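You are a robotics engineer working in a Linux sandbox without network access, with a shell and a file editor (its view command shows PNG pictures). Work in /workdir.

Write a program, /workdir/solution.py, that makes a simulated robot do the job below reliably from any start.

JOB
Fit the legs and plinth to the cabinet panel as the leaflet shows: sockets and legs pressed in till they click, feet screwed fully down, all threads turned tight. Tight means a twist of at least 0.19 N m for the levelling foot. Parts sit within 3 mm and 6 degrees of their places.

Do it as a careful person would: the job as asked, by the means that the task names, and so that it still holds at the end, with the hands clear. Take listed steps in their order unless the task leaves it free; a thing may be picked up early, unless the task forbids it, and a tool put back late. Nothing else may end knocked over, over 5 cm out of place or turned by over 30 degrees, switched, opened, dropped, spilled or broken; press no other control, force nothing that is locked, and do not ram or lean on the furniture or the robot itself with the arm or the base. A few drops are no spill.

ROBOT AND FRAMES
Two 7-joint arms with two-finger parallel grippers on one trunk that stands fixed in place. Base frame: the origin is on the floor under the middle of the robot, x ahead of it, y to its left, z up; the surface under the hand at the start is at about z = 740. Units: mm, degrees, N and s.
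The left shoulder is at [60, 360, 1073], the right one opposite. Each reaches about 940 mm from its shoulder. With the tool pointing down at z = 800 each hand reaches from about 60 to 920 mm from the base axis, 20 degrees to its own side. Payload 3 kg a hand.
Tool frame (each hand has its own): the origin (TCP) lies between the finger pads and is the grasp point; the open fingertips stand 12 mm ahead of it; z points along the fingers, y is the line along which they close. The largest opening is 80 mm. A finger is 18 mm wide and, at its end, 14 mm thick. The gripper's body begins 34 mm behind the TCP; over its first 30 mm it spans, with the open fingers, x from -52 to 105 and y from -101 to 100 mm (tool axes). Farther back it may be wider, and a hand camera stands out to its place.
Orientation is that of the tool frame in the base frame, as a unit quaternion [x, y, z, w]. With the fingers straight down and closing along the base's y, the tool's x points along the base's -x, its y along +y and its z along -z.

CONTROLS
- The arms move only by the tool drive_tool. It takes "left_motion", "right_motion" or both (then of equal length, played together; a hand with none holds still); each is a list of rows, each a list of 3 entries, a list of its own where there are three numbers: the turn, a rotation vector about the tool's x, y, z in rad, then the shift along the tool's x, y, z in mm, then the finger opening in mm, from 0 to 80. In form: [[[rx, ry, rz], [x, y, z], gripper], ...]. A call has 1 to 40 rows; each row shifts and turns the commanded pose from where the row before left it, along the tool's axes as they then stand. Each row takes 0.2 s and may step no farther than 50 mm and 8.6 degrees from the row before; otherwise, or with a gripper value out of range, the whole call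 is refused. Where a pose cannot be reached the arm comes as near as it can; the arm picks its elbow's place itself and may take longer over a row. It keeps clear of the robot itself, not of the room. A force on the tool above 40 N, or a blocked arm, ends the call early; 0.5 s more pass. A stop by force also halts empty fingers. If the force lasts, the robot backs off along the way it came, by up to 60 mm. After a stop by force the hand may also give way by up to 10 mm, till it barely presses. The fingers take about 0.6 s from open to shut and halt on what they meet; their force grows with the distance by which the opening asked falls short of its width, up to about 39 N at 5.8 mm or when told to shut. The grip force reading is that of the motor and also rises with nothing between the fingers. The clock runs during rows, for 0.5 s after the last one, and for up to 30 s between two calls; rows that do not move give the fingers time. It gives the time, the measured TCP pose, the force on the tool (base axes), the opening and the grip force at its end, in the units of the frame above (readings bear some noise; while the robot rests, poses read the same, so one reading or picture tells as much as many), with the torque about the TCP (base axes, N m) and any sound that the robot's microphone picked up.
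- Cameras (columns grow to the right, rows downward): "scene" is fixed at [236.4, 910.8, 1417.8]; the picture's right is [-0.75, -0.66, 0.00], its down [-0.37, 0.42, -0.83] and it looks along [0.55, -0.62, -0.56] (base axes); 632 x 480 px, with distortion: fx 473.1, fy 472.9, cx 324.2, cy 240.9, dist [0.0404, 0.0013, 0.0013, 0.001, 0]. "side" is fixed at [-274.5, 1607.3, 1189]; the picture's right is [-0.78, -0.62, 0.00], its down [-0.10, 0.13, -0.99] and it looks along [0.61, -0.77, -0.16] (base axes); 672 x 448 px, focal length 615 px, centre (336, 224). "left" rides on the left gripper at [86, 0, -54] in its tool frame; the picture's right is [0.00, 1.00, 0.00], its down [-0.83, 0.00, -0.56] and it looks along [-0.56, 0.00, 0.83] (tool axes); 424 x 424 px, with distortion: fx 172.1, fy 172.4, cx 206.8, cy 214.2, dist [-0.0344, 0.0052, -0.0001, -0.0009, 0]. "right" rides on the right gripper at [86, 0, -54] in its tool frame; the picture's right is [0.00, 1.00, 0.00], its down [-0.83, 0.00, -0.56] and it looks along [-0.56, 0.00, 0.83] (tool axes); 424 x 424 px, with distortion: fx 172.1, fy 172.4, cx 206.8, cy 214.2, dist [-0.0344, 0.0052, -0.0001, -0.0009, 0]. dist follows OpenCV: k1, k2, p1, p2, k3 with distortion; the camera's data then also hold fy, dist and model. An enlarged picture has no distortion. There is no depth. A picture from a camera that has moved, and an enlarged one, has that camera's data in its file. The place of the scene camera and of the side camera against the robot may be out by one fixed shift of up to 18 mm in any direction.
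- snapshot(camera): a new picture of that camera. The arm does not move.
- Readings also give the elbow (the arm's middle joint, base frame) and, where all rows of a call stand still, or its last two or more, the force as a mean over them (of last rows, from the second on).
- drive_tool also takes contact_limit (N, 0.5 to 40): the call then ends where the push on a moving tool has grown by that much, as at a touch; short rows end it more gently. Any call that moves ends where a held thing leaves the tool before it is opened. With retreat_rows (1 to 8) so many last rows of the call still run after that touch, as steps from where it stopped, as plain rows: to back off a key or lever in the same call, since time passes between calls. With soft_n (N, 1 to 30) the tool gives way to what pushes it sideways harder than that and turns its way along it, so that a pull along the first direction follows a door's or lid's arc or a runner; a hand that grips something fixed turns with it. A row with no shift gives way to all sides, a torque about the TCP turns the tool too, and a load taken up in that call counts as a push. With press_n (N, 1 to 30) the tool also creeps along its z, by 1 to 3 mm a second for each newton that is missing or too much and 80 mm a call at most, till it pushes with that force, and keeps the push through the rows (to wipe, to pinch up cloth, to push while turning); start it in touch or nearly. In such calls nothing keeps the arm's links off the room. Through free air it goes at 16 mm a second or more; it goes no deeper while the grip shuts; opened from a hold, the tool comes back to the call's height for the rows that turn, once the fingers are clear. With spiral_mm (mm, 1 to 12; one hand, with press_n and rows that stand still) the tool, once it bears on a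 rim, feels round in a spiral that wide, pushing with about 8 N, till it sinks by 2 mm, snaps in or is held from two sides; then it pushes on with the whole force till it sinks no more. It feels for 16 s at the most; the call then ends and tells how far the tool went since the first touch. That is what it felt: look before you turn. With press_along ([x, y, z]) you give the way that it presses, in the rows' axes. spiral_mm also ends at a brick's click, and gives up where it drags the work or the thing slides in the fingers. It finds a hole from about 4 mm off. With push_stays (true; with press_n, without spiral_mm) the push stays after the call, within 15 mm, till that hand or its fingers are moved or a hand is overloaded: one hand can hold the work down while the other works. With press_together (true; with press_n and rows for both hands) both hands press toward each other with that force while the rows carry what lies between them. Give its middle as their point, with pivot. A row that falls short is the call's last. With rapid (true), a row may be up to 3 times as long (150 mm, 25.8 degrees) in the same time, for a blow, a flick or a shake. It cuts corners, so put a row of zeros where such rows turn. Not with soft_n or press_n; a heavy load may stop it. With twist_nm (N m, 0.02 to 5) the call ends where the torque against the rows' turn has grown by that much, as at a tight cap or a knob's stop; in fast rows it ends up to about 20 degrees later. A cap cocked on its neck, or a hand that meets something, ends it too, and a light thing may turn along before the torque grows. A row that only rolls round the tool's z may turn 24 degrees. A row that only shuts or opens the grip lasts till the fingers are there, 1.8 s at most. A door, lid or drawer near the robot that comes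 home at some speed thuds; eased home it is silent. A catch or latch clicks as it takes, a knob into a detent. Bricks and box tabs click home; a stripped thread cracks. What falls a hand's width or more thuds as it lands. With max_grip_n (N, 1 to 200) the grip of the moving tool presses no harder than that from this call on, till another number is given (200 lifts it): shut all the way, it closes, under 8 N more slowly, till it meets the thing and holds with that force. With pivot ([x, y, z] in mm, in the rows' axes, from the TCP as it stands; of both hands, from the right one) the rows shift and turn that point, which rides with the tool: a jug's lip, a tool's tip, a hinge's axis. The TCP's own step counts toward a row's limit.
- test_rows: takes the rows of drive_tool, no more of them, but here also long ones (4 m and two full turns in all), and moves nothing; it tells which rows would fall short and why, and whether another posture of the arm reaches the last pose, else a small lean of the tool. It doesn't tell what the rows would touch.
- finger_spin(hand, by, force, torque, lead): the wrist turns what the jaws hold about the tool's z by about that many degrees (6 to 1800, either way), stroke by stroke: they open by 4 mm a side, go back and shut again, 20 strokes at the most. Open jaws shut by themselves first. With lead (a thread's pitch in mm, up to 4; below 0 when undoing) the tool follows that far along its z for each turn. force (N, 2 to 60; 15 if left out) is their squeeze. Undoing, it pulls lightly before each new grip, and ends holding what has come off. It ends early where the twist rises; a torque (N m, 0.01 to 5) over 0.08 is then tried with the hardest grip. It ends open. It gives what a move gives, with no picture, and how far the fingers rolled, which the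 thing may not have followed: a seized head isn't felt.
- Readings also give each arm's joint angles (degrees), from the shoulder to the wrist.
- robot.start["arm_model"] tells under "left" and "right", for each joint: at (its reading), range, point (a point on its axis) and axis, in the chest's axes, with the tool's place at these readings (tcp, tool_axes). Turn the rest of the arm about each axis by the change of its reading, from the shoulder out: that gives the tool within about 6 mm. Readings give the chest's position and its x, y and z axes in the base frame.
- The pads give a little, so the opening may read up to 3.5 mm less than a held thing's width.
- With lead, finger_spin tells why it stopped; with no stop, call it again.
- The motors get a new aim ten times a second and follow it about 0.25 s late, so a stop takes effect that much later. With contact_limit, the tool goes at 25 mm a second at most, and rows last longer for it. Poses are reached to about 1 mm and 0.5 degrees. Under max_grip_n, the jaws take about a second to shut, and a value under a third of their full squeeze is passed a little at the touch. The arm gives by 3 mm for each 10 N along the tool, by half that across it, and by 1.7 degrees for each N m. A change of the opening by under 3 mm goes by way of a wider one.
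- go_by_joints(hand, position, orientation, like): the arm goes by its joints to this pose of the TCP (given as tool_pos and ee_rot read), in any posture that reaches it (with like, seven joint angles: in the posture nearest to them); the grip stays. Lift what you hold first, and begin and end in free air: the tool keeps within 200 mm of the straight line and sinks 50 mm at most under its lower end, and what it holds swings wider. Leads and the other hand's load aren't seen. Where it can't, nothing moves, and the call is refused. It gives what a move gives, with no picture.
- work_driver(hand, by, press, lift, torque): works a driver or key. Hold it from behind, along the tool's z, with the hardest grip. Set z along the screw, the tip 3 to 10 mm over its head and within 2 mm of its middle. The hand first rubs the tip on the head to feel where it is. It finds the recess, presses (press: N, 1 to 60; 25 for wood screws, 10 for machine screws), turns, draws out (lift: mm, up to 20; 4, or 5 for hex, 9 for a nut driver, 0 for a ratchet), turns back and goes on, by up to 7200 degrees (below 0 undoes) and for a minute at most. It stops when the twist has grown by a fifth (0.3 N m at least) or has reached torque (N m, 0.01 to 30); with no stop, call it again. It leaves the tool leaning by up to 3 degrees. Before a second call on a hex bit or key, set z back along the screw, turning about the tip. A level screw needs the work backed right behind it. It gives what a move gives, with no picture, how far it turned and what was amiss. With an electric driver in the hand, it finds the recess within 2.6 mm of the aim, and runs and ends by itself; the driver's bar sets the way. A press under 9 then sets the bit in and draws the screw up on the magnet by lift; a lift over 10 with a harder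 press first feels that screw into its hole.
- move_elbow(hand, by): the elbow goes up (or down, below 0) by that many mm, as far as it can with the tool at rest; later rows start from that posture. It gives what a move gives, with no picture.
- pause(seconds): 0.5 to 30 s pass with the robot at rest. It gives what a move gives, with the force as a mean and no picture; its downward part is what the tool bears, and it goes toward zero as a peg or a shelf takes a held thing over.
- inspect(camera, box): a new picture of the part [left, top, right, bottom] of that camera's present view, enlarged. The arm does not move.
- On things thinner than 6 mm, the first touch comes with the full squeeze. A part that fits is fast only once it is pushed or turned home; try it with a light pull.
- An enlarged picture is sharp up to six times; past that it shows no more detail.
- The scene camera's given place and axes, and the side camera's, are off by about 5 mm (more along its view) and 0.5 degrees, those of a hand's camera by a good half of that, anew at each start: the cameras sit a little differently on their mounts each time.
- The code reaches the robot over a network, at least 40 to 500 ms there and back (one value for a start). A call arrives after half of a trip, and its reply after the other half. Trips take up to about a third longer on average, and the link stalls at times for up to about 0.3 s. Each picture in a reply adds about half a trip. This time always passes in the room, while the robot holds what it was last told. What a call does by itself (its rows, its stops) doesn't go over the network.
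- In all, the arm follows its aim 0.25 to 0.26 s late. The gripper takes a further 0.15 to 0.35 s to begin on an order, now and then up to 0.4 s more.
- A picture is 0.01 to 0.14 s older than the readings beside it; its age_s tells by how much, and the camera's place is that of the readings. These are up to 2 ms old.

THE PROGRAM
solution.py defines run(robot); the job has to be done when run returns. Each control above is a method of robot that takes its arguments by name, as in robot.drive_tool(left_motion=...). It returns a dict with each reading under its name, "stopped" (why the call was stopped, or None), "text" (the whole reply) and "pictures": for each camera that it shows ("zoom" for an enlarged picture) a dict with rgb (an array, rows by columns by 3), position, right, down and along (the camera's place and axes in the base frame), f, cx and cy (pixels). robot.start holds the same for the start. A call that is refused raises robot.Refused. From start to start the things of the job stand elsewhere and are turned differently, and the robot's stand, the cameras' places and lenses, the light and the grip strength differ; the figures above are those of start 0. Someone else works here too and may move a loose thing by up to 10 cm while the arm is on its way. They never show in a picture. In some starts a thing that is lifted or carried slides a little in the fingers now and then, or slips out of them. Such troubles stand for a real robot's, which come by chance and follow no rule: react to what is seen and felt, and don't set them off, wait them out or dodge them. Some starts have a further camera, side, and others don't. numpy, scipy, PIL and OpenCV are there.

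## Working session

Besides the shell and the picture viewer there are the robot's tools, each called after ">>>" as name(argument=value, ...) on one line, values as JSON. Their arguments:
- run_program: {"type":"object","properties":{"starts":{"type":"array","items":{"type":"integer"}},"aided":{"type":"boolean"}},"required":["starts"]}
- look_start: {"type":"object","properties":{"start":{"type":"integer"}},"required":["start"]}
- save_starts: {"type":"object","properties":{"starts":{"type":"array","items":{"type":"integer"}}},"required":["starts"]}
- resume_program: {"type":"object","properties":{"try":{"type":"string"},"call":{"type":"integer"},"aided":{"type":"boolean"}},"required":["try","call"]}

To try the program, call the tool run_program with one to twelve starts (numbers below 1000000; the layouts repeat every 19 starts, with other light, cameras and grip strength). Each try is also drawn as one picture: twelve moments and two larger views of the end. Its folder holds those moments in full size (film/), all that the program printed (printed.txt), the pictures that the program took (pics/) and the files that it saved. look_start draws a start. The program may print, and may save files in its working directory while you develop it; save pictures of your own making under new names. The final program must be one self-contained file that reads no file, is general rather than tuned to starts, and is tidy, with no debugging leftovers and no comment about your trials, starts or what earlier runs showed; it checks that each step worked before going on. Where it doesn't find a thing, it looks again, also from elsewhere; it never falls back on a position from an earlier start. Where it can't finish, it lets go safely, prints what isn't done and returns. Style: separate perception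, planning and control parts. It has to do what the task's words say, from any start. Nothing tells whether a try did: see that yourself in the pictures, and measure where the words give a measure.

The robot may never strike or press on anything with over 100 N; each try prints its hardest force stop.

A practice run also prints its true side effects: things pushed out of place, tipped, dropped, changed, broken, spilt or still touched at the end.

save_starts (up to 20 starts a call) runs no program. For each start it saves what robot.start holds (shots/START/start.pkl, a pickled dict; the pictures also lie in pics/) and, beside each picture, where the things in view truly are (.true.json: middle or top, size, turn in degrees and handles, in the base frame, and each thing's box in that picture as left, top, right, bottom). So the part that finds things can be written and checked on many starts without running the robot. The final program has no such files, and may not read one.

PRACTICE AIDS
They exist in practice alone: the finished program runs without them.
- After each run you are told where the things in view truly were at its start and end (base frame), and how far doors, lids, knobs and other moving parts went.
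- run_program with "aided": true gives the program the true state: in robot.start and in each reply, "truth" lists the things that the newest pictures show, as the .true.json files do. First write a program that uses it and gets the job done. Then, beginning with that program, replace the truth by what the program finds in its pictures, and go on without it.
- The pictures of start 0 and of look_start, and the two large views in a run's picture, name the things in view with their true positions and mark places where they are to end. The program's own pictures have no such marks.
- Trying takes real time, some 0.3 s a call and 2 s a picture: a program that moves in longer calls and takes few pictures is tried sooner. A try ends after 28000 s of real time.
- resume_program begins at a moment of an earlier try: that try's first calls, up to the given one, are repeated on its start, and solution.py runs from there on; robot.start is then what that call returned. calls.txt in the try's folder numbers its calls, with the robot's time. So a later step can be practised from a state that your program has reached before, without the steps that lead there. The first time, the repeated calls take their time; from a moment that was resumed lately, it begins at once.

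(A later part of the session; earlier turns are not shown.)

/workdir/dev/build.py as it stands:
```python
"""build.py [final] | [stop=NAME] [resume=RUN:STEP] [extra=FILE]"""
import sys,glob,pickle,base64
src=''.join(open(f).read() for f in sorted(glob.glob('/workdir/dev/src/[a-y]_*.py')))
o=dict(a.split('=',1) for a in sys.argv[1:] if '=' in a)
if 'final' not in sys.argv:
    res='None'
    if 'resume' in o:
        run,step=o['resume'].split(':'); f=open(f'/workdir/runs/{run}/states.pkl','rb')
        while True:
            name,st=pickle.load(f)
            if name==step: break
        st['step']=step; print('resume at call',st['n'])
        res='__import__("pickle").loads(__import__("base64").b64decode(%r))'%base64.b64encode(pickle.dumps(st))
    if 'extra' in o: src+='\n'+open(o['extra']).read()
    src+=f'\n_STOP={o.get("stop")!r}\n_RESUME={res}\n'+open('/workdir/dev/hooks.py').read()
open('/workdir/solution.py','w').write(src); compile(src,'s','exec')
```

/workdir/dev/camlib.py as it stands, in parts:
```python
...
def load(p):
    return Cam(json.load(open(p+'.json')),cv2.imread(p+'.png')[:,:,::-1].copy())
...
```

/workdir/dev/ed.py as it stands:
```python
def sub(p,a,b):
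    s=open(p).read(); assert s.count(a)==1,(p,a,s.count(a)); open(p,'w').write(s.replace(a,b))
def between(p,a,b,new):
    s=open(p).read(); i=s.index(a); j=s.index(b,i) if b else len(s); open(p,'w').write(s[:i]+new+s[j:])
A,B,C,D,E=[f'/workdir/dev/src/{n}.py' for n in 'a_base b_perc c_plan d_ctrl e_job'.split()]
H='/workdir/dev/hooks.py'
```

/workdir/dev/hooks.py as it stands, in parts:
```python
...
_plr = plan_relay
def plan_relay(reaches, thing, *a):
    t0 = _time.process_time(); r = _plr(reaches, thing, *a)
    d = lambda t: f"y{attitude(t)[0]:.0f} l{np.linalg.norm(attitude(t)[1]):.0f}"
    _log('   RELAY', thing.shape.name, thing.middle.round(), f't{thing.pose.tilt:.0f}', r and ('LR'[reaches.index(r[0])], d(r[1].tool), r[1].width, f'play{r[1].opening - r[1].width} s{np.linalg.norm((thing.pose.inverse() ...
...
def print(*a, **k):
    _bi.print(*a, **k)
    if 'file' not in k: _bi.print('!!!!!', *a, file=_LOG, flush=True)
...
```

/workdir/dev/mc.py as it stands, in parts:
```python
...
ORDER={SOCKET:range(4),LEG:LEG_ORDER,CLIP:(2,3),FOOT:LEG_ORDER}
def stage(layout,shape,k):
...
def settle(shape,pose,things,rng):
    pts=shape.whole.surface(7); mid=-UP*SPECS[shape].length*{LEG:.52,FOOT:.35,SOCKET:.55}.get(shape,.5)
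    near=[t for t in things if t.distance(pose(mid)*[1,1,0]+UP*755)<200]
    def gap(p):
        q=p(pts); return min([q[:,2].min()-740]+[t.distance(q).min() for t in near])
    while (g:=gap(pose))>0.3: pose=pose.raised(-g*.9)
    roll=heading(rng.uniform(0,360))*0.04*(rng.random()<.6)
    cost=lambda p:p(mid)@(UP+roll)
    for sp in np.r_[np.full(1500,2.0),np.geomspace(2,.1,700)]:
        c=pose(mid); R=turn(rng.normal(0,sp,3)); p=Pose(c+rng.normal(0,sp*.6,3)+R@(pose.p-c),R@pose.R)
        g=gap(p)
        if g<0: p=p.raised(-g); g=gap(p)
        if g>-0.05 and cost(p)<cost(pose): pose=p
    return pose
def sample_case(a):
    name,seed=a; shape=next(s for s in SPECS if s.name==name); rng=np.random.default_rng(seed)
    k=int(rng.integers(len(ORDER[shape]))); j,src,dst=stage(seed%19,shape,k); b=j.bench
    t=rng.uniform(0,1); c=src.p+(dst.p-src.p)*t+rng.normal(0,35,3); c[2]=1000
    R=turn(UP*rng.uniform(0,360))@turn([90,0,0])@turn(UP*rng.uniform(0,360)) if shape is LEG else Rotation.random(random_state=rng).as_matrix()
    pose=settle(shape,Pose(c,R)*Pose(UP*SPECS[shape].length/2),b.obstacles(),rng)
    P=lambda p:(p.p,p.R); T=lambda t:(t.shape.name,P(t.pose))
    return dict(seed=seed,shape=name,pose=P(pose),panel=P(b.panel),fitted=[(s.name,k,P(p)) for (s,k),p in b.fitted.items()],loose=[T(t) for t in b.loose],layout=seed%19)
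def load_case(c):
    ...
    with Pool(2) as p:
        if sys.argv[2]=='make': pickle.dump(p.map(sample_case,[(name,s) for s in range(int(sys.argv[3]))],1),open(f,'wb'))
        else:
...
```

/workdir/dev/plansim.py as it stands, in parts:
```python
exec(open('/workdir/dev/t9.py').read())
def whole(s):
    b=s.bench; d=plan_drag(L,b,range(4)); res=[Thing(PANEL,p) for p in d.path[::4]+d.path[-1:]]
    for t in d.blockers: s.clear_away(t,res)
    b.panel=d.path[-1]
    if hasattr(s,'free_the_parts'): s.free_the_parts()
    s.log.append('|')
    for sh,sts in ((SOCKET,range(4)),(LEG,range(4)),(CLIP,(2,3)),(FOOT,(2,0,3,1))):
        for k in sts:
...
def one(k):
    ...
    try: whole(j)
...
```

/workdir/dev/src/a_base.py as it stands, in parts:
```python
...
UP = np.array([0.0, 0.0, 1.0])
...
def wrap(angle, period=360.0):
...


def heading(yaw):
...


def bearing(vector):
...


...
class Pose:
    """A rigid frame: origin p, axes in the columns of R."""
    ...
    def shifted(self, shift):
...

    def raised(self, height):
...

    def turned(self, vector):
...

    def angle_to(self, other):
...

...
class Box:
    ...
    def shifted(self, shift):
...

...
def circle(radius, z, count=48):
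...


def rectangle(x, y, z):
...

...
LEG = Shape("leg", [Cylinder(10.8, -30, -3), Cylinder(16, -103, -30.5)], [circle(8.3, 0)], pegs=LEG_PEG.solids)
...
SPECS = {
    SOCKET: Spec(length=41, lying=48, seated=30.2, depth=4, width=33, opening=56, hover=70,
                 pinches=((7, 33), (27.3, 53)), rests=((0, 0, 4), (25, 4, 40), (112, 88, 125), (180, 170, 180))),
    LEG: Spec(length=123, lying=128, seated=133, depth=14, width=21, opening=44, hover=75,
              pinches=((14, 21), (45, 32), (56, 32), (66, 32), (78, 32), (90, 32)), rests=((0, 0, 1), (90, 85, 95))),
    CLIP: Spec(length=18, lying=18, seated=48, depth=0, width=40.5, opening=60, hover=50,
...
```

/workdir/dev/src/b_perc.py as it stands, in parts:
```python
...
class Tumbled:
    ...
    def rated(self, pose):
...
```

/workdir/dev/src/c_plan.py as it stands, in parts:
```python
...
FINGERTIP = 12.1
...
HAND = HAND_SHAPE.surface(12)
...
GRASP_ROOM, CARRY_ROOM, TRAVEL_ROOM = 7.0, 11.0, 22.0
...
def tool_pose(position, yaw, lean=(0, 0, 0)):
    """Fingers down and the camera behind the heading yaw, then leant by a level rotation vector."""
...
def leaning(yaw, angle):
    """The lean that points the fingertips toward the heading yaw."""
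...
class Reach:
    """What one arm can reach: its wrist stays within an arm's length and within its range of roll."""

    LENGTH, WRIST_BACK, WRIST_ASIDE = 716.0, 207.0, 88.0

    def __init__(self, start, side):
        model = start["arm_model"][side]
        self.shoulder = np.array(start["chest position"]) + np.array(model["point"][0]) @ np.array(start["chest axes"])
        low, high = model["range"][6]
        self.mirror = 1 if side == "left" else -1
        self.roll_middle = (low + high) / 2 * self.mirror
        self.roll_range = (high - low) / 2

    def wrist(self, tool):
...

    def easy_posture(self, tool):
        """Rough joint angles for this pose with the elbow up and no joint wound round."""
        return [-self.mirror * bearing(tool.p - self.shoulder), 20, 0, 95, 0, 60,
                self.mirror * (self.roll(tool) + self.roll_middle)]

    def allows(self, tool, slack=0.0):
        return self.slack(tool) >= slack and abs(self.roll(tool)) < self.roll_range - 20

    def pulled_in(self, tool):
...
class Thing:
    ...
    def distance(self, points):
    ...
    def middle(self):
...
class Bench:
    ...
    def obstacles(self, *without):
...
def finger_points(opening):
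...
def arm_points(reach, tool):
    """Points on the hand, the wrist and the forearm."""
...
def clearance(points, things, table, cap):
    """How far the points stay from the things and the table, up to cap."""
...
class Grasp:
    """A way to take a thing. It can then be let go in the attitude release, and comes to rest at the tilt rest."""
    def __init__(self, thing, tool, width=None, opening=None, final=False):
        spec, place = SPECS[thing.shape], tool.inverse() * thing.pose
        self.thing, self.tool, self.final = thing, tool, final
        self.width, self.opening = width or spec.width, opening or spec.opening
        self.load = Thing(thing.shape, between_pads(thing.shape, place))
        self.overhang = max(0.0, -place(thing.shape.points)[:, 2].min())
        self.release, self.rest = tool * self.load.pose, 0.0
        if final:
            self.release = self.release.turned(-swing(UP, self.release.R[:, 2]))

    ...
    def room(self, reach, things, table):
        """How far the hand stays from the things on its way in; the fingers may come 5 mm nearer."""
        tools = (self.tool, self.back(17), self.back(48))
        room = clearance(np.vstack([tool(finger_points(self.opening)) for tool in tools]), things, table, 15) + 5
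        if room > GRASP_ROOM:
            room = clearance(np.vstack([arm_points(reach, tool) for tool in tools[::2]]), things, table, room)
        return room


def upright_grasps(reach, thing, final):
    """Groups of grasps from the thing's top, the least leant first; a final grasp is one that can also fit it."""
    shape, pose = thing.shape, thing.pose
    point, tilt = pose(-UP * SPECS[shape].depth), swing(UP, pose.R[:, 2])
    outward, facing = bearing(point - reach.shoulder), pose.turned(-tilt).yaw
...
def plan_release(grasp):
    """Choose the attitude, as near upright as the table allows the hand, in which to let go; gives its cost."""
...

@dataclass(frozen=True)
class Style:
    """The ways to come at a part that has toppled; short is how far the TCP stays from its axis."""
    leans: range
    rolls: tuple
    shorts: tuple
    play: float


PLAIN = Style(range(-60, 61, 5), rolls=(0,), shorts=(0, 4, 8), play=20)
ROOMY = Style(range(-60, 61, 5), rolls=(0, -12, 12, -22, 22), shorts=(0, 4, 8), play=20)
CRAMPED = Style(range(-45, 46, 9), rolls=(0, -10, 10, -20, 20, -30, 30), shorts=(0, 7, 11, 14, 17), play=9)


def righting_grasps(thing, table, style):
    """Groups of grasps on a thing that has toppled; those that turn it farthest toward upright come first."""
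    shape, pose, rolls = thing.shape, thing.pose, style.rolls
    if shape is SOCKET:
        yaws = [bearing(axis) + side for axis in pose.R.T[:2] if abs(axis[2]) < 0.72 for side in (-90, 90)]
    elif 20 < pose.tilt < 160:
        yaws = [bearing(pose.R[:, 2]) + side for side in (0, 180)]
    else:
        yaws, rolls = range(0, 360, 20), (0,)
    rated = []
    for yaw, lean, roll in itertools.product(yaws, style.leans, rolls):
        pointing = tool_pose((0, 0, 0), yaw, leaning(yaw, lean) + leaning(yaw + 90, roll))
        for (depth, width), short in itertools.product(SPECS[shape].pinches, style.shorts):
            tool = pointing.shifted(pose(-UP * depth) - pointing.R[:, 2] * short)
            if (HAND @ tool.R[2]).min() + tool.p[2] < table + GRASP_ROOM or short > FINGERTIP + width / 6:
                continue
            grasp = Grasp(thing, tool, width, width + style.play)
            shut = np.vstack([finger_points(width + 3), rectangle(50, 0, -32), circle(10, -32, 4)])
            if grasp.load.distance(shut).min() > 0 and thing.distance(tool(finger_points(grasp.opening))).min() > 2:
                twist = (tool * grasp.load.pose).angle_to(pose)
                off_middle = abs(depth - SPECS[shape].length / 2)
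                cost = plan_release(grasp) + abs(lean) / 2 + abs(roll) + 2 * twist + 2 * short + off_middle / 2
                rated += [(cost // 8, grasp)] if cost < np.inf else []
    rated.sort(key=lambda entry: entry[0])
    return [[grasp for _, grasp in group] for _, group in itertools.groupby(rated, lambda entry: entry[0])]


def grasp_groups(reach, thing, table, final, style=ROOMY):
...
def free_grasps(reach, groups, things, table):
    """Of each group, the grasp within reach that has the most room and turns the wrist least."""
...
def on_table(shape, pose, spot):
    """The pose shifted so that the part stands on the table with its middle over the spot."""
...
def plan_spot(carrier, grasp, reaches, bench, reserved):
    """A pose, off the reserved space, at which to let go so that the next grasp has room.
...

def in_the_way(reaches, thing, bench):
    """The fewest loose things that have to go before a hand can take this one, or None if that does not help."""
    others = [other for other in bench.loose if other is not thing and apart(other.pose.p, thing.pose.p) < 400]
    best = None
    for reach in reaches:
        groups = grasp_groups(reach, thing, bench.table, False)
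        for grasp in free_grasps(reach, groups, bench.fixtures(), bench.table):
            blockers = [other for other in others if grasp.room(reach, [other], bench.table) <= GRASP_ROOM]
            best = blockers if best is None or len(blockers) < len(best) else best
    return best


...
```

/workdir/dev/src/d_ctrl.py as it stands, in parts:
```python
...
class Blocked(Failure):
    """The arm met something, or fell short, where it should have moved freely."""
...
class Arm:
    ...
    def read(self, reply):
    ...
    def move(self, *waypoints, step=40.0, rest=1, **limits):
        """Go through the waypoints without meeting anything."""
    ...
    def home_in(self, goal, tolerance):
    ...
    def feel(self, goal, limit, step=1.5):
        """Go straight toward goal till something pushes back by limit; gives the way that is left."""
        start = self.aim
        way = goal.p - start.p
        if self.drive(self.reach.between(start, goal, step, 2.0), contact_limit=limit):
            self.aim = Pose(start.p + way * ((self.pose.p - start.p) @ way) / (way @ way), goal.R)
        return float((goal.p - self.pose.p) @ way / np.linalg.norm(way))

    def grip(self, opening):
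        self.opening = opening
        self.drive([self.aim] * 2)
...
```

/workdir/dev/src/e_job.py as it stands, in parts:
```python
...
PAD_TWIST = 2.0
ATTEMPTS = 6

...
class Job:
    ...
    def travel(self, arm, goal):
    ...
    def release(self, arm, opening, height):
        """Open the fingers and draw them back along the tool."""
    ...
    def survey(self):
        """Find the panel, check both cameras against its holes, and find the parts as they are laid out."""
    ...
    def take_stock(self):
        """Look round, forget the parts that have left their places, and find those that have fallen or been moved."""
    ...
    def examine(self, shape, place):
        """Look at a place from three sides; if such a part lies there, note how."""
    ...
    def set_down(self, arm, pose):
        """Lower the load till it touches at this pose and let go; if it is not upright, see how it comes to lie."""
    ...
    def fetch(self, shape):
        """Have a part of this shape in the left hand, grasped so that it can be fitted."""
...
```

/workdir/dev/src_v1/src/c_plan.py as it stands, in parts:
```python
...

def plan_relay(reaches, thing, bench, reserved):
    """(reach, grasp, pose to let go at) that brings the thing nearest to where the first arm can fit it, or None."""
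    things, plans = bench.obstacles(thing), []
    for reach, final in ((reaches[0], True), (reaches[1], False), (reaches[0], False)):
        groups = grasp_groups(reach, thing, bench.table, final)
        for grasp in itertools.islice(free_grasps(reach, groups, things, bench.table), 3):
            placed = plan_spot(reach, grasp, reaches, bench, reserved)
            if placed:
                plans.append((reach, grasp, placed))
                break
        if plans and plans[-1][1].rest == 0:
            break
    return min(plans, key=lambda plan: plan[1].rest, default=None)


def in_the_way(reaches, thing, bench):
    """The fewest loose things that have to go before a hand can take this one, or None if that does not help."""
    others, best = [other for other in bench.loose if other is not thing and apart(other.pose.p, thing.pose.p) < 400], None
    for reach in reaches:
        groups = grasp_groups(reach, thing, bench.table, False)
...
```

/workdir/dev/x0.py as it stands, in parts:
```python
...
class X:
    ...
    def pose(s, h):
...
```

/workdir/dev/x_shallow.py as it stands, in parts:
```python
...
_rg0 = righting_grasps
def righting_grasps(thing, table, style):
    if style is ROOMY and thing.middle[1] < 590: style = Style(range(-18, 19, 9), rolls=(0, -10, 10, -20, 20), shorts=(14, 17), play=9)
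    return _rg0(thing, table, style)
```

```bash
cd /workdir; for s in 150 151 152 153; do echo == $s; grep -h 'DROP\|TUMBLED\|RELAY\|!!!!!\|STRAYS' runs/037_start$s/log.txt | cut -c1-190 | uniq | head -40; done
```

```text
== 150
   DROP leg [654.01 443.95 891.7 ] 8 35
!!!!! leg 3: the leg was let go
   STRAYS leg [650. 439. 760.] [533. 256. 760.] [ 680. -197.  760.]
   TUMBLED leg [650.97 443.24 806.5 ] tilt 0.1 q 0.53 est-true [-0.03 -0.76  1.5 ] yaw -0.6 truetilt 0
   DROP leg [758.05 204.9  892.01] 21 29
!!!!! leg 3: the leg was let go
   STRAYS leg [761. 205. 760.] [788. 145. 760.] [ 683. -191.  760.]
   TUMBLED leg [758.66 207.57 820.96] tilt 0.0 q 0.51 est-true [-0.34 -0.43  1.96] yaw -1.0 truetilt 0
   DROP leg [783.48 150.31 921.66] 7 11
!!!!! leg 3: the leg was let go
   STRAYS leg [788. 160. 760.]
   TUMBLED leg [782.66 163.61 820.49] tilt 0.1 q 0.47 est-true [-0.34 -0.39  0.49] yaw -1.3 truetilt 0
!!!!! All parts are fitted.
== 151
!!!!! socket 4: the socket slipped out of the fingers
   STRAYS socket [860. 424. 760.] [530. 253. 760.] [ 911. -500.  760.]
   TUMBLED socket [863.03 429.55 767.78] tilt 0.5 q 0.56 est-true [0.03 0.55 0.78] yaw -0.8 truetilt 0
   DROP leg [657.91 431.7  892.07] 9 34
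!!!!! leg 3: the leg was let go
   STRAYS leg [656. 436. 760.]
   TUMBLED leg [657.35 431.59 805.25] tilt 0.2 q 0.54 est-true [0.35 0.59 0.25] yaw 0.3 truetilt 0
!!!!! leg 3: the leg slipped out of the fingers
   STRAYS leg [662. 406. 760.]
   TUMBLED leg [661.51 401.37 805.51] tilt 0.3 q 0.53 est-true [0.51 0.37 0.51] yaw 0.6 truetilt 0
   DROP leg [728.29 261.5  891.51] 13 25
!!!!! leg 3: the leg was let go
   STRAYS leg [737. 226. 760.] [530. 256. 760.] [785. 301. 760.]
   TUMBLED leg [728.22 260.98 821.07] tilt 0.1 q 0.59 est-true [ 0.22 -0.02  2.07] yaw -0.6 truetilt 0
   DROP leg [749.63 220.41 891.07] 5 14
!!!!! leg 3: the leg was let go
   STRAYS leg [755. 217. 760.] [779. 154. 760.]
   TUMBLED leg [749.16 219.35 820.75] tilt 0.3 q 0.57 est-true [ 0.16 -0.65  1.75] yaw -0.5 truetilt 0
   DROP leg [782.03 148.66 930.25] 9 12
!!!!! leg 3: the leg was let go
   STRAYS leg [743. 247. 760.] [788. 205. 760.]
   TUMBLED leg [756.5  234.24 774.45] tilt 90.2 q 0.49 est-true [-0.5   0.24  0.45] yaw -0.9 truetilt 90
   RELAY leg [757. 234. 774.] t90 ('L', 'y-42 l0', 32, 'play9 s14', '->', [681.0, 728.0, 756.0], 'y-72 l0', 90, 90) 3s
   TUMBLED leg [701.11 669.99 755.41] tilt 89.8 q 0.57 est-true [ 0.11 -0.01 -0.59] yaw -0.2 truetilt 90
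   RELAY leg [701. 670. 755.] t90 ('L', 'y108 l40', 32, 'play20 s3', '->', [650.0, 670.0, 863.0], 'y18 l50', 0, 0) 5s
!!!!! leg 3: the left arm did not get through
!!!!! Not done: leg 3, leg 1, leg 4, leg 2
== 152
   DROP leg [586.02 133.66 982.81] 34 34
!!!!! leg 4: the leg was let go
   STRAYS leg [764. 232. 759.] [800. 184. 759.] [530. 250. 759.]
   TUMBLED leg [772.08 221.69 773.57] tilt 90.4 q 0.47 est-true [ 0.08 -0.31 -0.43] yaw 10.3 truetilt 90
   RELAY leg [772. 222. 774.] t90 None 14s
   RELAY leg [772. 222. 774.] t90 None 16s
   RELAY leg [772. 222. 774.] t90 None 19s
   RELAY leg [772. 222. 774.] t90 None 14s
   RELAY leg [772. 222. 774.] t90 None 18s
!!!!! leg 2: no leg can be brought within reach
   RELAY leg [772. 222. 774.] t90 None 13s
   RELAY leg [772. 222. 774.] t90 None 16s
!!!!! leg 2: no leg can be brought within reach
   RELAY leg [772. 222. 774.] t90 None 13s
   RELAY leg [772. 222. 774.] t90 None 17s
!!!!! leg 2: no leg can be brought within reach
   RELAY leg [772. 222. 774.] t90 None 16s
   RELAY leg [772. 222. 774.] t90 None 18s
!!!!! leg 2: no leg can be brought within reach
   RELAY leg [772. 222. 774.] t90 None 14s
   RELAY leg [772. 222. 774.] t90 None 17s
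!!!!! leg 2: no leg can be brought within reach
   RELAY leg [772. 222. 774.] t90 None 12s
   RELAY leg [772. 222. 774.] t90 None 15s
!!!!! leg 2: no leg can be brought within reach
!!!!! Not done: leg 2
== 153
   RELAY foot [594. 102. 761.] t0 ('L', 'y-26 l0', 53, 'play21 s0', '->', [630.0, 670.0, 783.0], 'y-26 l0', 0, 0.0) 0s
   DROP leg [791.58 290.65 983.31] 22 22
!!!!! leg 1: the leg was let go
   STRAYS leg [836. 238. 759.] [530. 247. 759.] [914. 130. 759.]
   TUMBLED leg [793.88 292.67 831.26] tilt 0.4 q 0.36 est-true [ 0.88 -0.33  0.26] yaw -27.5 truetilt 0
!!!!! All parts are fitted.
```

```bash
cd /workdir; grep -n -B14 'did not get through' runs/037_start151/log.txt | cut -c1-200; grep -A8 'did not get through' runs/037_start151/log.txt | cut -c1-200|tail -8; grep -h '^=====' runs/037_start152/log.txt | tail -4
```

```text
388-   PICK left leg [701. 670. 755.] 
389- 417 l n14 [681.6 730.6 824.7] y108 l40.0 e[-0.9 -2.3 -0.8] a0.2 F[0.  0.3 0. ] w52.0 j[-39,60,-1,39] 
390- 418   locate leg [681.49 728.75 755.63] d[-0.79  0.21  0.  ] yaw-162.2 dang0.0 tilt89.8 q0.44 est-true [-0.68  0.2  -0.59] yaw -0.2 truetilt 90
391- 419 l n2 [684.8 718.6 809.4] y108 l40.0 e[-1.  -0.7  0.6] a0.2 F[-0.2 -0.2  0.1] w52.0 j[-38,61,-1,39] 
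392- 420 l n3 [686.9 711.8 801. ] y108 l40.0 e[-0.8 -0.   0.4] a0.2 F[-0.2 -0.2  1. ] w52.0 j[-38,61,-1,40] 
393- 421 l n12 [697.8 677.9 758.5] y108 l40.0 e[0.7 0.5 0.7] a0.3 F[-0.6  0.7 -0.5] w52.0 j[-35,64,0,41] 6 
394- 422 l n2 [697.8 677.9 758.5] y108 l40.0 e[0.7 0.6 0.5] a0.3 F[ 0.  -0.2 -0.3] w30.9 j[-35,64,0,41] 
395- 423 l n3 [697.8 677.9 778.5] y108 l40.0 e[0.6 0.2 0.4] a0.3 F[-0.2 -0.6 -0.1] w30.9 j[-35,62,0,40] 
396- 424 l n17 [646.4 668.9 837.5] y18 l49.8 e[0.2 1.5 1.1] a0.1 F[ 0.2 -0.4 -0.6] w30.9 j[-61,48,36,8] 4 
397- 425 l n2 [646.4 668.9 834.5] y18 l49.8 e[ 0.4 -0.3  0.8] a0.1 F[ 0.5  1.4 -0.2] w30.9 j[-55,46,28,0] 
398- 426 l n2 [646.4 668.9 831.5] y18 l49.8 e[0.9 0.4 0.1] a0.1 F[-1.1 -0.2 -0.8] w30.9 j[-55,46,27,0] 
399- 427 l n20 [646.4 668.9 802.5] y18 l49.8 e[ 0.9  0.5 29.1] a0.2 F[ 0.3 -0.5 -0.8] w30.9 j[-57,47,30,2] 3 
400- 428 l n2 [646.4 668.9 802.5] y18 l49.8 e[ 0.9  0.5 29.2] a0.2 F[-0.  -0.  -0.4] w51.8 j[-57,47,30,2] 
401- 429 l n7 [589.4 650.5 853.2] y18 l49.8 e[ 48.4  15.6 -11. ] a0.5 F[-0.5  0.5 -0.5] w51.8 j[-58,44,30,2] 
402:!!!!! leg 3: the left arm did not get through
!!!!! leg 3: the left arm did not get through
 430 l n9 [637.8 666.1 962.2] y18 l49.4 e[ 0.1 -0.2 -0.1] a0.1 F[ 0.9 -0.3 -1.1] w51.8 j[-64,26,37,2] 
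 431 l n4 [ 637.8  666.1 1000. ] y18 l49.4 e[1.2 0.1 0.7] a0.1 F[ 0.2 -0.8  0.6] w51.8 j[-68,21,41,1] 
 432 l n10 [ 600.  700. 1040.] y-0 l0.0 e[-0.1  0.5  1. ] a0.4 F[-0.9  0.4 -0.5] w51.8 j[-69,22,42,-16] 
!!!!! Not done: leg 3, leg 1, leg 4, leg 2
VERDICT socket:4 1.4 tube:4 396.5 clip:2 276.2 foot:4 300.8 cabinet_plinth:1 303.7 clip yaws [-6, -8]
END call 432 clock 1044.9 cpu 171
===== leg 3 call 187 clock 421.7 cpu 49
===== leg 1 call 208 clock 472.8 cpu 51
===== leg 4 call 229 clock 517.5 cpu 53
===== leg 2 call 284 clock 674.7 cpu 88
```

```bash
cd /workdir; ls runs/037_start151; grep -n '^42[5-9]\|^ *42[5-9]' runs/037_start151/calls.txt | cut -c1-400; python - <<'EOF'
import pickle
st=pickle.load(open('/workdir/shots/0/start.pkl','rb'))
for k,v in st['arm_model']['left'].items(): print(k,v)
EOF
```

```text
calls.txt
film
film.png
fits.pkl
log.txt
pics
printed.txt
solution.py
states.pkl
views.pkl
425:425 1032.2 s drive_tool
426:426 1033.4 s drive_tool
427:427 1034.7 s drive_tool
428:428 1036.4 s drive_tool
429:429 1037.7 s drive_tool
at [6.67, 10.54, 4.52, 106.85, -0.93, 62.64, 11.55]
range [[-164.0, 164.0], [-99.0, 99.0], [-164.0, 164.0], [6.0, 174.0], [-164.0, 164.0], [-33.0, 179.0], [-209.0, 119.0]]
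point [[60.0, 360.0, 0.0], [60.0, 360.0, 0.0], [117.4, 353.3, 310.7], [197.0, 337.4, 295.6], [568.5, 262.9, 192.4], [568.5, 262.9, 192.4], [654.8, 245.3, 85.4]]
axis [[0.0, 0.0, -1.0], [0.1162, 0.9932, 0.0], [-0.1817, 0.0213, -0.9831], [0.1928, 0.9811, -0.0144], [-0.8702, 0.1777, 0.4596], [0.2001, 0.9798, 0.0], [0.0, 0.0, 1.0]]
slides [False, False, False, False, False, False, False]
tcp [654.8, 245.3, -14.6]
tool_axes [[-1.0, -0.0001, 0.0], [-0.0001, 1.0, 0.0], [0.0, 0.0, -1.0]]
```

```bash
cd /workdir; cat > /tmp/x_diag.py <<'EOF'
def run(robot):
    job = Job(robot); arm = job.left
    a = tool_pose((697.8, 677.9, 778.5), 108, leaning(108, -40)); b = tool_pose((646.4, 668.9, 837.5), 18, leaning(18, 49.8))
    arm.move(tool_pose((600, 700, 1040), 0)); arm.move(a.raised(150)); arm.move(a); 
    for goal in (b, b.raised(-3), b.raised(-6)):
        try: arm.move(goal, step=20)
        except Failure as e: print(e)
        print(arm.joints, arm.pose.p)
    print(arm.feel(b.raised(-35), 3), arm.joints); print(_S['reply']['text'][:900])
    try: arm.move(arm.aim.shifted(-arm.aim.R[:, 2] * 70), step=15)
    except Failure as e: print(e)
    print(arm.joints); print(_S['reply']['text'][:500])
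EOF
python dev/build.py extra=/tmp/x_diag.py
```

```text
(no output)
```

>>> run_program(starts=[151], aided=true)

```text
start 151: the program ran to its end; ended at 25 s after 11 calls; force stops 0; side effects: none; picture: runs/038_start151/film.png
truly, at the start (base frame, mm): cabinet bottom panel middle [748.0, 188.0, 749.0], turned -81.0 degrees; plinth clip middle [619.0, -47.0, 749.0], turned -96.0 degrees; plinth clip middle [579.0, -147.0, 749.0], turned -98.0 degrees; cabinet plinth middle [732.0, -207.0, 816.0], turned -90.0 degrees; leg socket middle [611.0, 430.0, 767.0], turned -90.0 degrees; leg tube middle [613.0, 530.0, 806.0], turned -90.0 degrees; levelling foot middle [708.0, -34.0, 762.0], turned -72.0 degrees; leg socket middle [695.0, 430.0, 767.0], turned -90.0 degrees; leg tube middle [689.0, 530.0, 806.0], turned -90.0 degrees; levelling foot middle [690.0, -122.0, 762.0], turned -99.0 degrees; leg socket middle [779.0, 430.0, 767.0], turned -90.0 degrees; leg tube middle [765.0, 530.0, 806.0], turned -90.0 degrees; levelling foot middle [823.0, -27.0, 762.0], turned -86.0 degrees; leg socket middle [863.0, 430.0, 767.0], turned -90.0 degrees; leg tube middle [841.0, 530.0, 806.0], turned -90.0 degrees; levelling foot middle [789.0, -122.0, 762.0], turned -66.0 degrees
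truly, at the end (base frame, mm): cabinet bottom panel middle [748.0, 188.0, 749.0], turned -81.0 degrees; plinth clip middle [619.0, -47.0, 749.0], turned -96.0 degrees; plinth clip middle [579.0, -147.0, 749.0], turned -98.0 degrees; cabinet plinth middle [732.0, -207.0, 816.0], turned -90.0 degrees; leg socket middle [611.0, 430.0, 767.0], turned -90.0 degrees; leg tube middle [613.0, 530.0, 806.0], turned -90.0 degrees; levelling foot middle [708.0, -34.0, 762.0], turned -72.0 degrees; leg socket middle [695.0, 430.0, 767.0], turned -90.0 degrees; leg tube middle [689.0, 530.0, 806.0], turned -90.0 degrees; levelling foot middle [690.0, -122.0, 762.0], turned -99.0 degrees; leg socket middle [779.0, 430.0, 767.0], turned -90.0 degrees; leg tube middle [765.0, 530.0, 806.0], turned -90.0 degrees; levelling foot middle [823.0, -27.0, 762.0], turned -86.0 degrees; leg socket middle [863.0, 430.0, 767.0], turned -90.0 degrees; leg tube middle [841.0, 530.0, 806.0], turned -90.0 degrees; levelling foot middle [789.0, -122.0, 762.0], turned -66.0 degrees
[ -14.3   35.8  -11.9  108.2  146.1   16.3 -145.7] [646.2 668.6 836.4]
[ -14.1   36.   -12.1  108.3  146.5   16.6 -145.9] [645.4 668.  833.4]
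[ -14.1   36.4  -12.2  108.   146.5   16.8 -145.8] [645.9 668.4 831.1]
0.39999999999997726 [ -12.9   40.   -13.7  107.   149.    19.3 -147.1]
clock: 22.1
left_tool_pos: [645.6, 668.5, 802.9]
left_ee_rot: [-0.143, 0.896, 0.066, 0.416]
left_force: [-0.6, 0.1, 0.0]
left_moment: [0.01, 0.0, -0.03]
left_width: 80.0
left_grasp_force: 0.1
left_joint angles: [-12.9, 40.0, -13.7, 107.0, 149.0, 19.3, -147.1]
left_elbow: [308.3, 442.6, 1263.1]
right_tool_pos: [584.8, -252.7, 1018.1]
right_ee_rot: [0.0, 1.0, 0.0, 0.0]
right_force: [0.3, -0.1, 0.2]
right_moment: [0.01, -0.02, 0.0]
right_width: 80.2
right_grasp_force: 0.1
right_joint angles: [6.9, 1.4, 4.7, 125.2, -0.1, 53.5, 11.7]
right_elbow: [149.5, -343.5, 1384.9]
left joints allow a turn about the tool's z of: [130.0, -300.0]
chest position: [0.0, 0.0, 1073.0]
chest axes: [[1.0, 0.0, 0.0], [0.0, 1.0, 0.0], [0.0, 0.0, 1.0]]
[ -12.5   27.8  -14.5  119.9  149.2   19.8 -150.2]
clock: 24.2
left_tool_pos: [595.9, 651.8, 848.5]
left_ee_rot: [-0.143, 0.896, 0.066, 0.416]
left_force: [0.0, -0.8, -0.8]
left_moment: [0.0, -0.03, -0.01]
left_width: 80.0
left_grasp_force: 0.0
left_joint angles: [-12.5, 27.8, -14.5, 119.9, 149.2, 19.8, -150.2]
left_elbow: [269.4, 429.1, 1313.9]
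right_tool_pos: [584.7, -252.5, 1018.1]
right_ee_rot: [0.0, 1.0, 0.0, 0.0]
right_force: [-0.4, 0.3, 0.4]
right_moment: [-0.04, -0.01, 0.03]
right_width: 80.2
right_grasp_force: 0.0
right_joint angles: [6
```

```bash
cd /workdir; cat > /tmp/x_diag.py <<'EOF'
def run(robot):
    job = Job(robot); arm = job.left; _S['job'] = job; b = job.bench
    job.survey(); b = job.bench; job.fetch(LEG)
    pose = on_table(LEG, (arm.pose * arm.load.pose).turned(leaning(0, 40)), np.array([760, 700, b.table]))
    try: job.set_down(arm, pose)
    except Failure as e: print(e); job.take_stock()
    for skew, depth in ((20, 66), (-35, 66), (45, 50), (-45, 85), (35, 14), (-55, 66)):
        leg = next(t for t in b.loose if t.shape is LEG and t.pose.tilt > 30)
        yaw = wrap(bearing(leg.pose.R[:, 2]), 180) + skew
        width = 32 if depth > 30 else 21
        tool = tool_pose(leg.pose(-UP * depth) + UP * 2, yaw)
        arm.opening = min(80, width / np.cos(np.radians(skew)) + 18 * abs(np.tan(np.radians(skew))) + 12)
        job.travel(arm, tool.raised(60)); arm.home_in(tool.raised(30), 1.5); left = arm.feel(tool, 6, step=5)
        arm.grip(0); w = arm.width; arm.grip(0); arm.move(tool.raised(20), step=10); w2 = arm.width; arm.feel(tool, 4); job.release(arm, 50, 50)
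        b.loose.remove(leg)
        if not job.examine(LEG, leg.middle): job.take_stock()
        new = b.loose[-1]
        print(skew, depth, 'left', round(left, 1), 'width', w, w2, 'rest skew', round(wrap(yaw - bearing(new.pose.R[:, 2]), 180)), new.middle.round())
EOF
python dev/build.py extra=/tmp/x_diag.py
```

```text
(no output)
```

>>> run_program(starts=[151], aided=true)

```text
start 151: the program ran to its end; ended at 280 s after 106 calls; force stops 0; side effects: none; picture: runs/039_start151/film.png
truly, at the start (base frame, mm): cabinet bottom panel middle [748.0, 188.0, 749.0], turned -81.0 degrees; plinth clip middle [619.0, -47.0, 749.0], turned -96.0 degrees; plinth clip middle [579.0, -147.0, 749.0], turned -98.0 degrees; cabinet plinth middle [732.0, -207.0, 816.0], turned -90.0 degrees; leg socket middle [611.0, 430.0, 767.0], turned -90.0 degrees; leg tube middle [613.0, 530.0, 806.0], turned -90.0 degrees; levelling foot middle [708.0, -34.0, 762.0], turned -72.0 degrees; leg socket middle [695.0, 430.0, 767.0], turned -90.0 degrees; leg tube middle [689.0, 530.0, 806.0], turned -90.0 degrees; levelling foot middle [690.0, -122.0, 762.0], turned -99.0 degrees; leg socket middle [779.0, 430.0, 767.0], turned -90.0 degrees; leg tube middle [765.0, 530.0, 806.0], turned -90.0 degrees; levelling foot middle [823.0, -27.0, 762.0], turned -86.0 degrees; leg socket middle [863.0, 430.0, 767.0], turned -90.0 degrees; leg tube middle [841.0, 530.0, 806.0], turned -90.0 degrees; levelling foot middle [789.0, -122.0, 762.0], turned -66.0 degrees
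truly, at the end (base frame, mm): cabinet bottom panel middle [748.0, 188.0, 749.0], turned -81.0 degrees; plinth clip middle [619.0, -47.0, 749.0], turned -96.0 degrees; plinth clip middle [579.0, -147.0, 749.0], turned -98.0 degrees; cabinet plinth middle [732.0, -207.0, 816.0], turned -90.0 degrees; leg socket middle [611.0, 430.0, 767.0], turned -90.0 degrees; leg tube middle [780.0, 725.0, 756.0], turned -64.0 degrees; levelling foot middle [708.0, -34.0, 762.0], turned -72.0 degrees; leg socket middle [695.0, 430.0, 767.0], turned -90.0 degrees; leg tube middle [689.0, 530.0, 806.0], turned -90.0 degrees; levelling foot middle [690.0, -122.0, 762.0], turned -99.0 degrees; leg socket middle [779.0, 430.0, 767.0], turned -90.0 degrees; leg tube middle [765.0, 530.0, 806.0], turned -90.0 degrees; levelling foot middle [823.0, -27.0, 762.0], turned -86.0 degrees; leg socket middle [863.0, 430.0, 767.0], turned -90.0 degrees; leg tube middle [841.0, 530.0, 806.0], turned -90.0 degrees; levelling foot middle [789.0, -122.0, 762.0], turned -66.0 degrees
20 66 left -0.7 width 30.5 30.5 rest skew 0 [755. 707. 755.]
-35 66 left 1.9 width 30.9 30.9 rest skew 1 [760. 708. 755.]
45 50 left 0.0 width 30.7 30.7 rest skew 2 [780. 725. 755.]
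 "solution.py", line 1483, in move
    raise Blocked(f"the {self.side} arm did not get through")
<run_path>.Blocked: the left arm did not get through
```

```bash
cd /workdir; python - <<'EOF'
exec(open('dev/ed.py').read())
between(C,"@dataclass(frozen=True)\nclass Style:","def righting_grasps(",'''@dataclass(frozen=True)
class Style:
    """The ways to come at a part that has toppled.

    The TCP stays short of its axis; under a skew the closing fingers turn it; play is their room beside it.
    """
    leans: range
    rolls: tuple = (0,)
    shorts: tuple = (0, 4, 8)
    skews: tuple = (0,)
    play: float = 20


PLAIN = Style(range(-60, 61, 5))
ROOMY = Style(range(-60, 61, 5), rolls=(0, -12, 12, -22, 22))
CRAMPED = Style(range(-45, 46, 9), rolls=(0, -10, 10, -20, 20, -30, 30), shorts=(0, 7, 11, 14, 17), play=9)
SKEWED = Style(range(-30, 31, 15), rolls=(0, -15, 15), shorts=(2, 9), skews=(-15, 15, -30, 30, -45, 45), play=11)


''')
between(C,"    rated = []\n    for yaw, lean, roll in","    rated.sort(",'''    rated = []
    for yaw, skew, lean, roll in itertools.product(yaws, style.skews, style.leans, rolls):
        pointing = tool_pose((0, 0, 0), yaw + skew, leaning(yaw + skew, lean) + leaning(yaw + skew + 90, roll))
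        for (depth, width), short in itertools.product(SPECS[shape].pinches, style.shorts):
            tool = pointing.shifted(pose(-UP * depth) - pointing.R[:, 2] * short)
            opening = round((width + 18 * np.sin(np.radians(abs(skew)))) / np.cos(np.radians(skew)) + style.play)
            if ((HAND @ tool.R[2]).min() + tool.p[2] < table + GRASP_ROOM or short > FINGERTIP + width / 6
                    or opening > 80 or thing.distance(tool(finger_points(opening))).min() <= 2):
                continue
            grasp = Grasp(thing, tool, width, opening)
            shut = np.vstack([finger_points(width + 3), rectangle(50, 0, -32), circle(10, -32, 4)])
            if grasp.load.distance(shut).min() > 0:
                off_middle = abs(depth - SPECS[shape].length / 2)
                cost = plan_release(grasp) + abs(lean) / 2 + abs(roll) + 2 * grasp.twist + 2 * short + off_middle / 2
                rated += [(cost // 8, grasp)] if cost < np.inf else []
''')
sub(C,'''        self.release, self.rest = tool * self.load.pose, 0.0
''','''        self.release, self.rest = tool * self.load.pose, 0.0
        self.twist = self.release.angle_to(thing.pose)
''')
sub(C,'''            room = clearance(np.vstack([arm_points(reach, tool) for tool in tools[::2]]), things, table, room)
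        return room
''','''            room = clearance(np.vstack([arm_points(reach, tool) for tool in tools[::2]]), things, table, room)
        return 0.0 if room > GRASP_ROOM and self.twist > 14 and self.jams(things, table) else room

    def jams(self, things, table):
        """Whether the closing fingers would turn the thing into something."""
        before, after = self.thing.points, self.tool(self.load.points)
        return clearance(after, things, table - 4, 0) < clearance(before, things, table - 4, 0) - 3
''')
between(C,"def plan_relay(","def in_the_way(",'''def plan_relay(reaches, thing, bench, reserved):
    """(reach, grasp, pose to let go at) that brings the thing nearest to where the first arm can fit it, or None."""
    things, plans = bench.obstacles(thing), []
    for style in (ROOMY, CRAMPED, SKEWED) if thing.pose.tilt >= 1 else (ROOMY,):
        for reach, final in ((reaches[0], True), (reaches[1], False), (reaches[0], False)):
            groups = grasp_groups(reach, thing, bench.table, final, style)
            for grasp in itertools.islice(free_grasps(reach, groups, things, bench.table), 3):
                placed = plan_spot(reach, grasp, reaches, bench, reserved)
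                if placed:
                    plans.append((reach, grasp, placed))
                    break
            if plans and plans[-1][1].rest == 0:
                break
        if plans:
            return min(plans, key=lambda plan: plan[1].rest)
    return None


''')
sub(C,'''    LENGTH, WRIST_BACK, WRIST_ASIDE = 716.0, 207.0, 88.0
''','''    LENGTH, UPPER_ARM, FOREARM, WRIST_BACK, WRIST_ASIDE = 716.0, 327.0, 393.0, 207.0, 88.0
''')
sub(C,'''    def easy_posture(self, tool):''','''    def bend(self, tool):
        """How much more steeply the tool points down than the forearm, with the elbow up."""
        line = self.wrist(tool) - self.shoulder
        span, outward = np.linalg.norm(line), heading(bearing(line))
        cosine = (self.FOREARM ** 2 + span ** 2 - self.UPPER_ARM ** 2) / (2 * self.FOREARM * span)
        forearm = np.arcsin(line[2] / span) - np.arccos(min(cosine, 1))
        return np.degrees(forearm - np.arctan2(tool.R[2, 2], tool.R[:, 2] @ outward))

    def easy_posture(self, tool):''')
sub(C,"abs(self.roll(tool)) < self.roll_range - 20\n","abs(self.roll(tool)) < self.roll_range - 20 and self.bend(tool) > 5\n")
sub(C,"its wrist stays within an arm's length and within its range of roll.","its wrist stays within an arm's length and within its ranges of roll and bend.")
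sub(D,'''            self.aim = Pose(start.p + way * ((self.pose.p - start.p) @ way) / (way @ way), goal.R)
''','''            self.aim = Pose(start.p + way * ((self.pose.p - start.p) @ way) / (way @ way), goal.R)
        elif np.linalg.norm(self.pose.p - goal.p) > 12 + limit / 2:
            self.aim = self.pose
            raise Blocked(f"the {self.side} arm fell short")
''')
sub(E,"ATTEMPTS = 6","ATTEMPTS = 8")
s=open('dev/mc.py').read()
s=s.replace("""def sample_case(a):
    name,seed=a; shape=next(s for s in SPECS if s.name==name); rng=np.random.default_rng(seed)
    k=int(rng.integers(len(ORDER[shape]))); j,src,dst=stage(seed%19,shape,k); b=j.bench
""","""stage=functools.cache(stage)
def sample_case(a):
    name,seed=a; shape=next(s for s in SPECS if s.name==name); rng=np.random.default_rng(seed); layout=(seed//5*7)%19
    k=(seed//5)%len(ORDER[shape]); j,src,dst=stage(layout,shape,k); b=j.bench
""").replace("layout=seed%19)","layout=layout)").replace("range(int(sys.argv[3]))],1)","range(100,100+int(sys.argv[3]))],5)")
s=s.replace("    pose=settle(","    if seed%2: R=src.R\n    pose=settle(").replace("near=[t for t in things if t.distance(pose(mid)*[1,1,0]+UP*755)<200]","near=[t for t in things if t.distance(pose(mid)*[1,1,0]+UP*755)<130]")
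s=s.replace("    roll=heading(","    if pose.tilt<1 and shape is LEG and min(pose(pts)[:,2])<765: return pose\n    roll=heading(").replace("np.full(1500,2.0),np.geomspace(2,.1,700)","np.full(900,2.0),np.geomspace(2,.05,600)")
s=s.replace("shape=next(s for s in SPECS if s.name==name)","shape=next(s for s in SPECS if s.name==name.rstrip('2'))").replace("shape=name,pose","shape=shape.name,pose")
open('dev/mc.py','w').write(s)
EOF
export OMP_NUM_THREADS=1 OPENBLAS_NUM_THREADS=1; python - <<'EOF'
exec(open('/workdir/dev/t9.py').read())
for p,y,l in (((646.4,668.9,802.5),18,49.8),((655,245,1058),0,0),((697.8,677.9,758.5),108,-40),((900,-100,770),0,41),((590,790,830),30,30)): print(L.bend(tool_pose(p,y,leaning(y,l))),R.bend(tool_pose(p,y,leaning(y,l))))
EOF
time python dev/plansim.py 2>&1 | cut -c1-200
```

```text
-24.538874770290715 41.18842579854208
74.67773919132622 104.17391625257422
74.59385850288379 115.42606272150837
39.68566306867666 25.57444271997463
9.04633703430427 60.420052241720256
1 Lf-26/0 >650,670 | Lc-70/0 Rc-61/11 >590,-70 Lc-71/0 Lf28/0 Lf-31/0 Rf24/11 >630,-50 Lf-36/0 Rf152/48 >610,-70 Lf-38/0 Rp-0/0 P-0/0 4
0 | Lc-91/0 Rc-73/17 >590,-90 Lc-63/0 Lf-32/0 Rf94/42 >650,-50 Lf-35/0 Rf22/17 >630,-50 Lf-36/0 Rf122/35 >630,-50 Lf-36/0 Rp-0/0 P-0/0 5
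2 | Lc-76/0 Rc-61/17 >590,-70 Lc-71/0 Lf-46/0 Rf-70/23 >650,-50 Lf-35/0 Rf24/0 >630,-50 Lf-36/0 Rf152/48 >610,-70 Lf-38/0 Rp-0/0 P-0/0 5
4 | Lc-67/0 Lc-74/0 Lf-46/0 Lf-81/0 Rf40/0 >630,-50 Lf-36/0 Rf120/48 >610,-70 Lf-38/0 Rp-0/0 P-0/0 2
3 Lf-27/5 >630,670 | Lc-70/0 Rp-0/0 >732,-360 Lc-82/0 Lf29/0 Lf-30/0 Lf-35/0 Rf-15/17 >650,-50 Lf-35/0 Rp-0/0 P-0/0 8
6 Lc-128/0 >630,670 | Lc-128/0 Lc-100/0 Lf-31/0 Rf-70/23 >630,-50 Lf-36/0 Rf39/0 >630,-50 Lf-36/0 Rf171/48 >610,-70 Lf-38/0 Rp-0/0 P-0/0 3
5 Lf-25/0 >630,670 | Lc-87/0 Rc-62/17 >590,-70 Lc-32/0 Lf29/0 Lf-30/0 Rf-70/17 >630,-50 Lf-36/0 Rp-0/0 >732,-360 Rf-165/29 >650,-50 Lf-35/0 Rp-0/0 P-0/0 5
8 Lf-57/0 >630,670 | Lc-90/0 Lc-88/0 Lf29/0 Lf-47/0 Rf-70/29 >630,-50 Lf-36/0 Rf39/5 >630,-50 Lf-36/0 Rp-0/0 P-0/0 4
9 | Lc-93/0 Lc-71/0 Lf-30/0 Rf-70/29 >630,-50 Lf-36/0 Rf40/5 >650,-50 Lf-35/0 Rf-172/48 >610,-30 Lf-35/0 Rp-0/0 P-0/0 5
7 | Lc-79/0 Lf-83/5 >630,670 Lc-104/23 >590,-90 Lc-44/0 Lf29/0 Lf-32/0 Rf-7/17 >630,-50 Lf-36/0 Rf138/41 >610,-50 Lf-37/0 Rp-0/0 P-0/0 9
10 Lf-58/0 >630,670 | Lc-65/0 Rc-57/17 >590,-70 Lc-97/0 Lf29/0 Rf24/0 >610,-50 Lf-37/0 Rf94/42 >650,-50 Lf-35/0 Rf6/29 >650,-50 Lf-35/0 Rp-0/0 P-0/0 5
11 | Lc-105/0 Lf-83/5 >650,670 Lc-91/17 >590,790 Lc-91/0 Lf28/0 Lf-32/0 Rf24/5 >630,-50 Lf-36/0 Rp-0/0 >732,-360 Rf-0/17 >650,-50 Lf-35/0 Rp-0/0 P-0/0 9
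12 Lc-90/0 >650,670 Lf157/23 >590,790 | Lc-93/0 Lc-90/0 Lf39/0 Lf-30/0 Rf-70/17 >630,-50 Lf-36/0 Rf-10/29 >650,-50 Lf-35/0 Rp-0/0 P-0/0 7
13 | Lc-84/0 Rc-58/11 >590,-70 Lc-48/0 Lf-30/0 Rf-70/29 >630,-50 Lf-36/0 Rf-156/41 >610,-50 Lf-37/0 Rf121/48 >610,-70 Lf-38/0 Rp-0/0 P-0/0 6
14 | Lc-115/0 Rp-0/0 >732,-360 Lc-47/0 Lf-32/0 Rf35/0 >630,-50 Lf-36/0 Rf38/11 >650,-50 Lf-35/0 Rf32/0 >650,-50 Lf-35/0 Rp-0/0 P-0/0 6
15 | Lc-94/0 Rp-0/0 >732,-360 Lc-120/0 Lf-32/0 Lf-36/0 Rf24/5 >630,-50 Lf-36/0 Rf-176/35 >630,-50 Lf-36/0 Rp-0/0 P-0/0 4
17 | Lc-104/0 Rp-0/0 >732,-360 Rc90/0 >590,-10 Lc-180/0 Lf-32/0 Lf-69/0 Rf23/17 >630,-50 Lf-36/0 Rf1/23 >650,-50 Lf-35/0 Rp-0/0 P-0/0 6
16 | Lc-87/0 Rc-57/11 >590,-70 Lc-47/0 Lf-46/0 Rf-70/17 >630,-50 Lf-36/0 Rf172/41 >610,-50 Lf-37/0 Rp-0/0 >732,-360 Rf16/11 >650,-50 Lf-35/0 Rp-0/0 P-0/0 7
18 | Lc-96/0 Rc-58/17 >590,-50 Lc-98/0 Lf-46/0 Rf-69/17 >650,-50 Lf-35/0 Rf24/11 >630,-50 Lf-36/0 Rf-72/11 >630,-50 Lf-36/0 Rp-0/0 P-0/0 5
real	0m55.358s
user	1m43.673s
sys	0m0.147s
```

```bash
cd /workdir; export OMP_NUM_THREADS=1 OPENBLAS_NUM_THREADS=1; (for n in socket foot clip leg2; do python dev/mc.py $n make 50; python dev/mc.py $n try > /tmp/mc_$n.txt 2>&1; done; echo finished) 2>&1 | tail -5
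```

```text
Still running in the background as job /tmp/bash_jobs.1000/08ef4bdec2ec (pid 10620).
```

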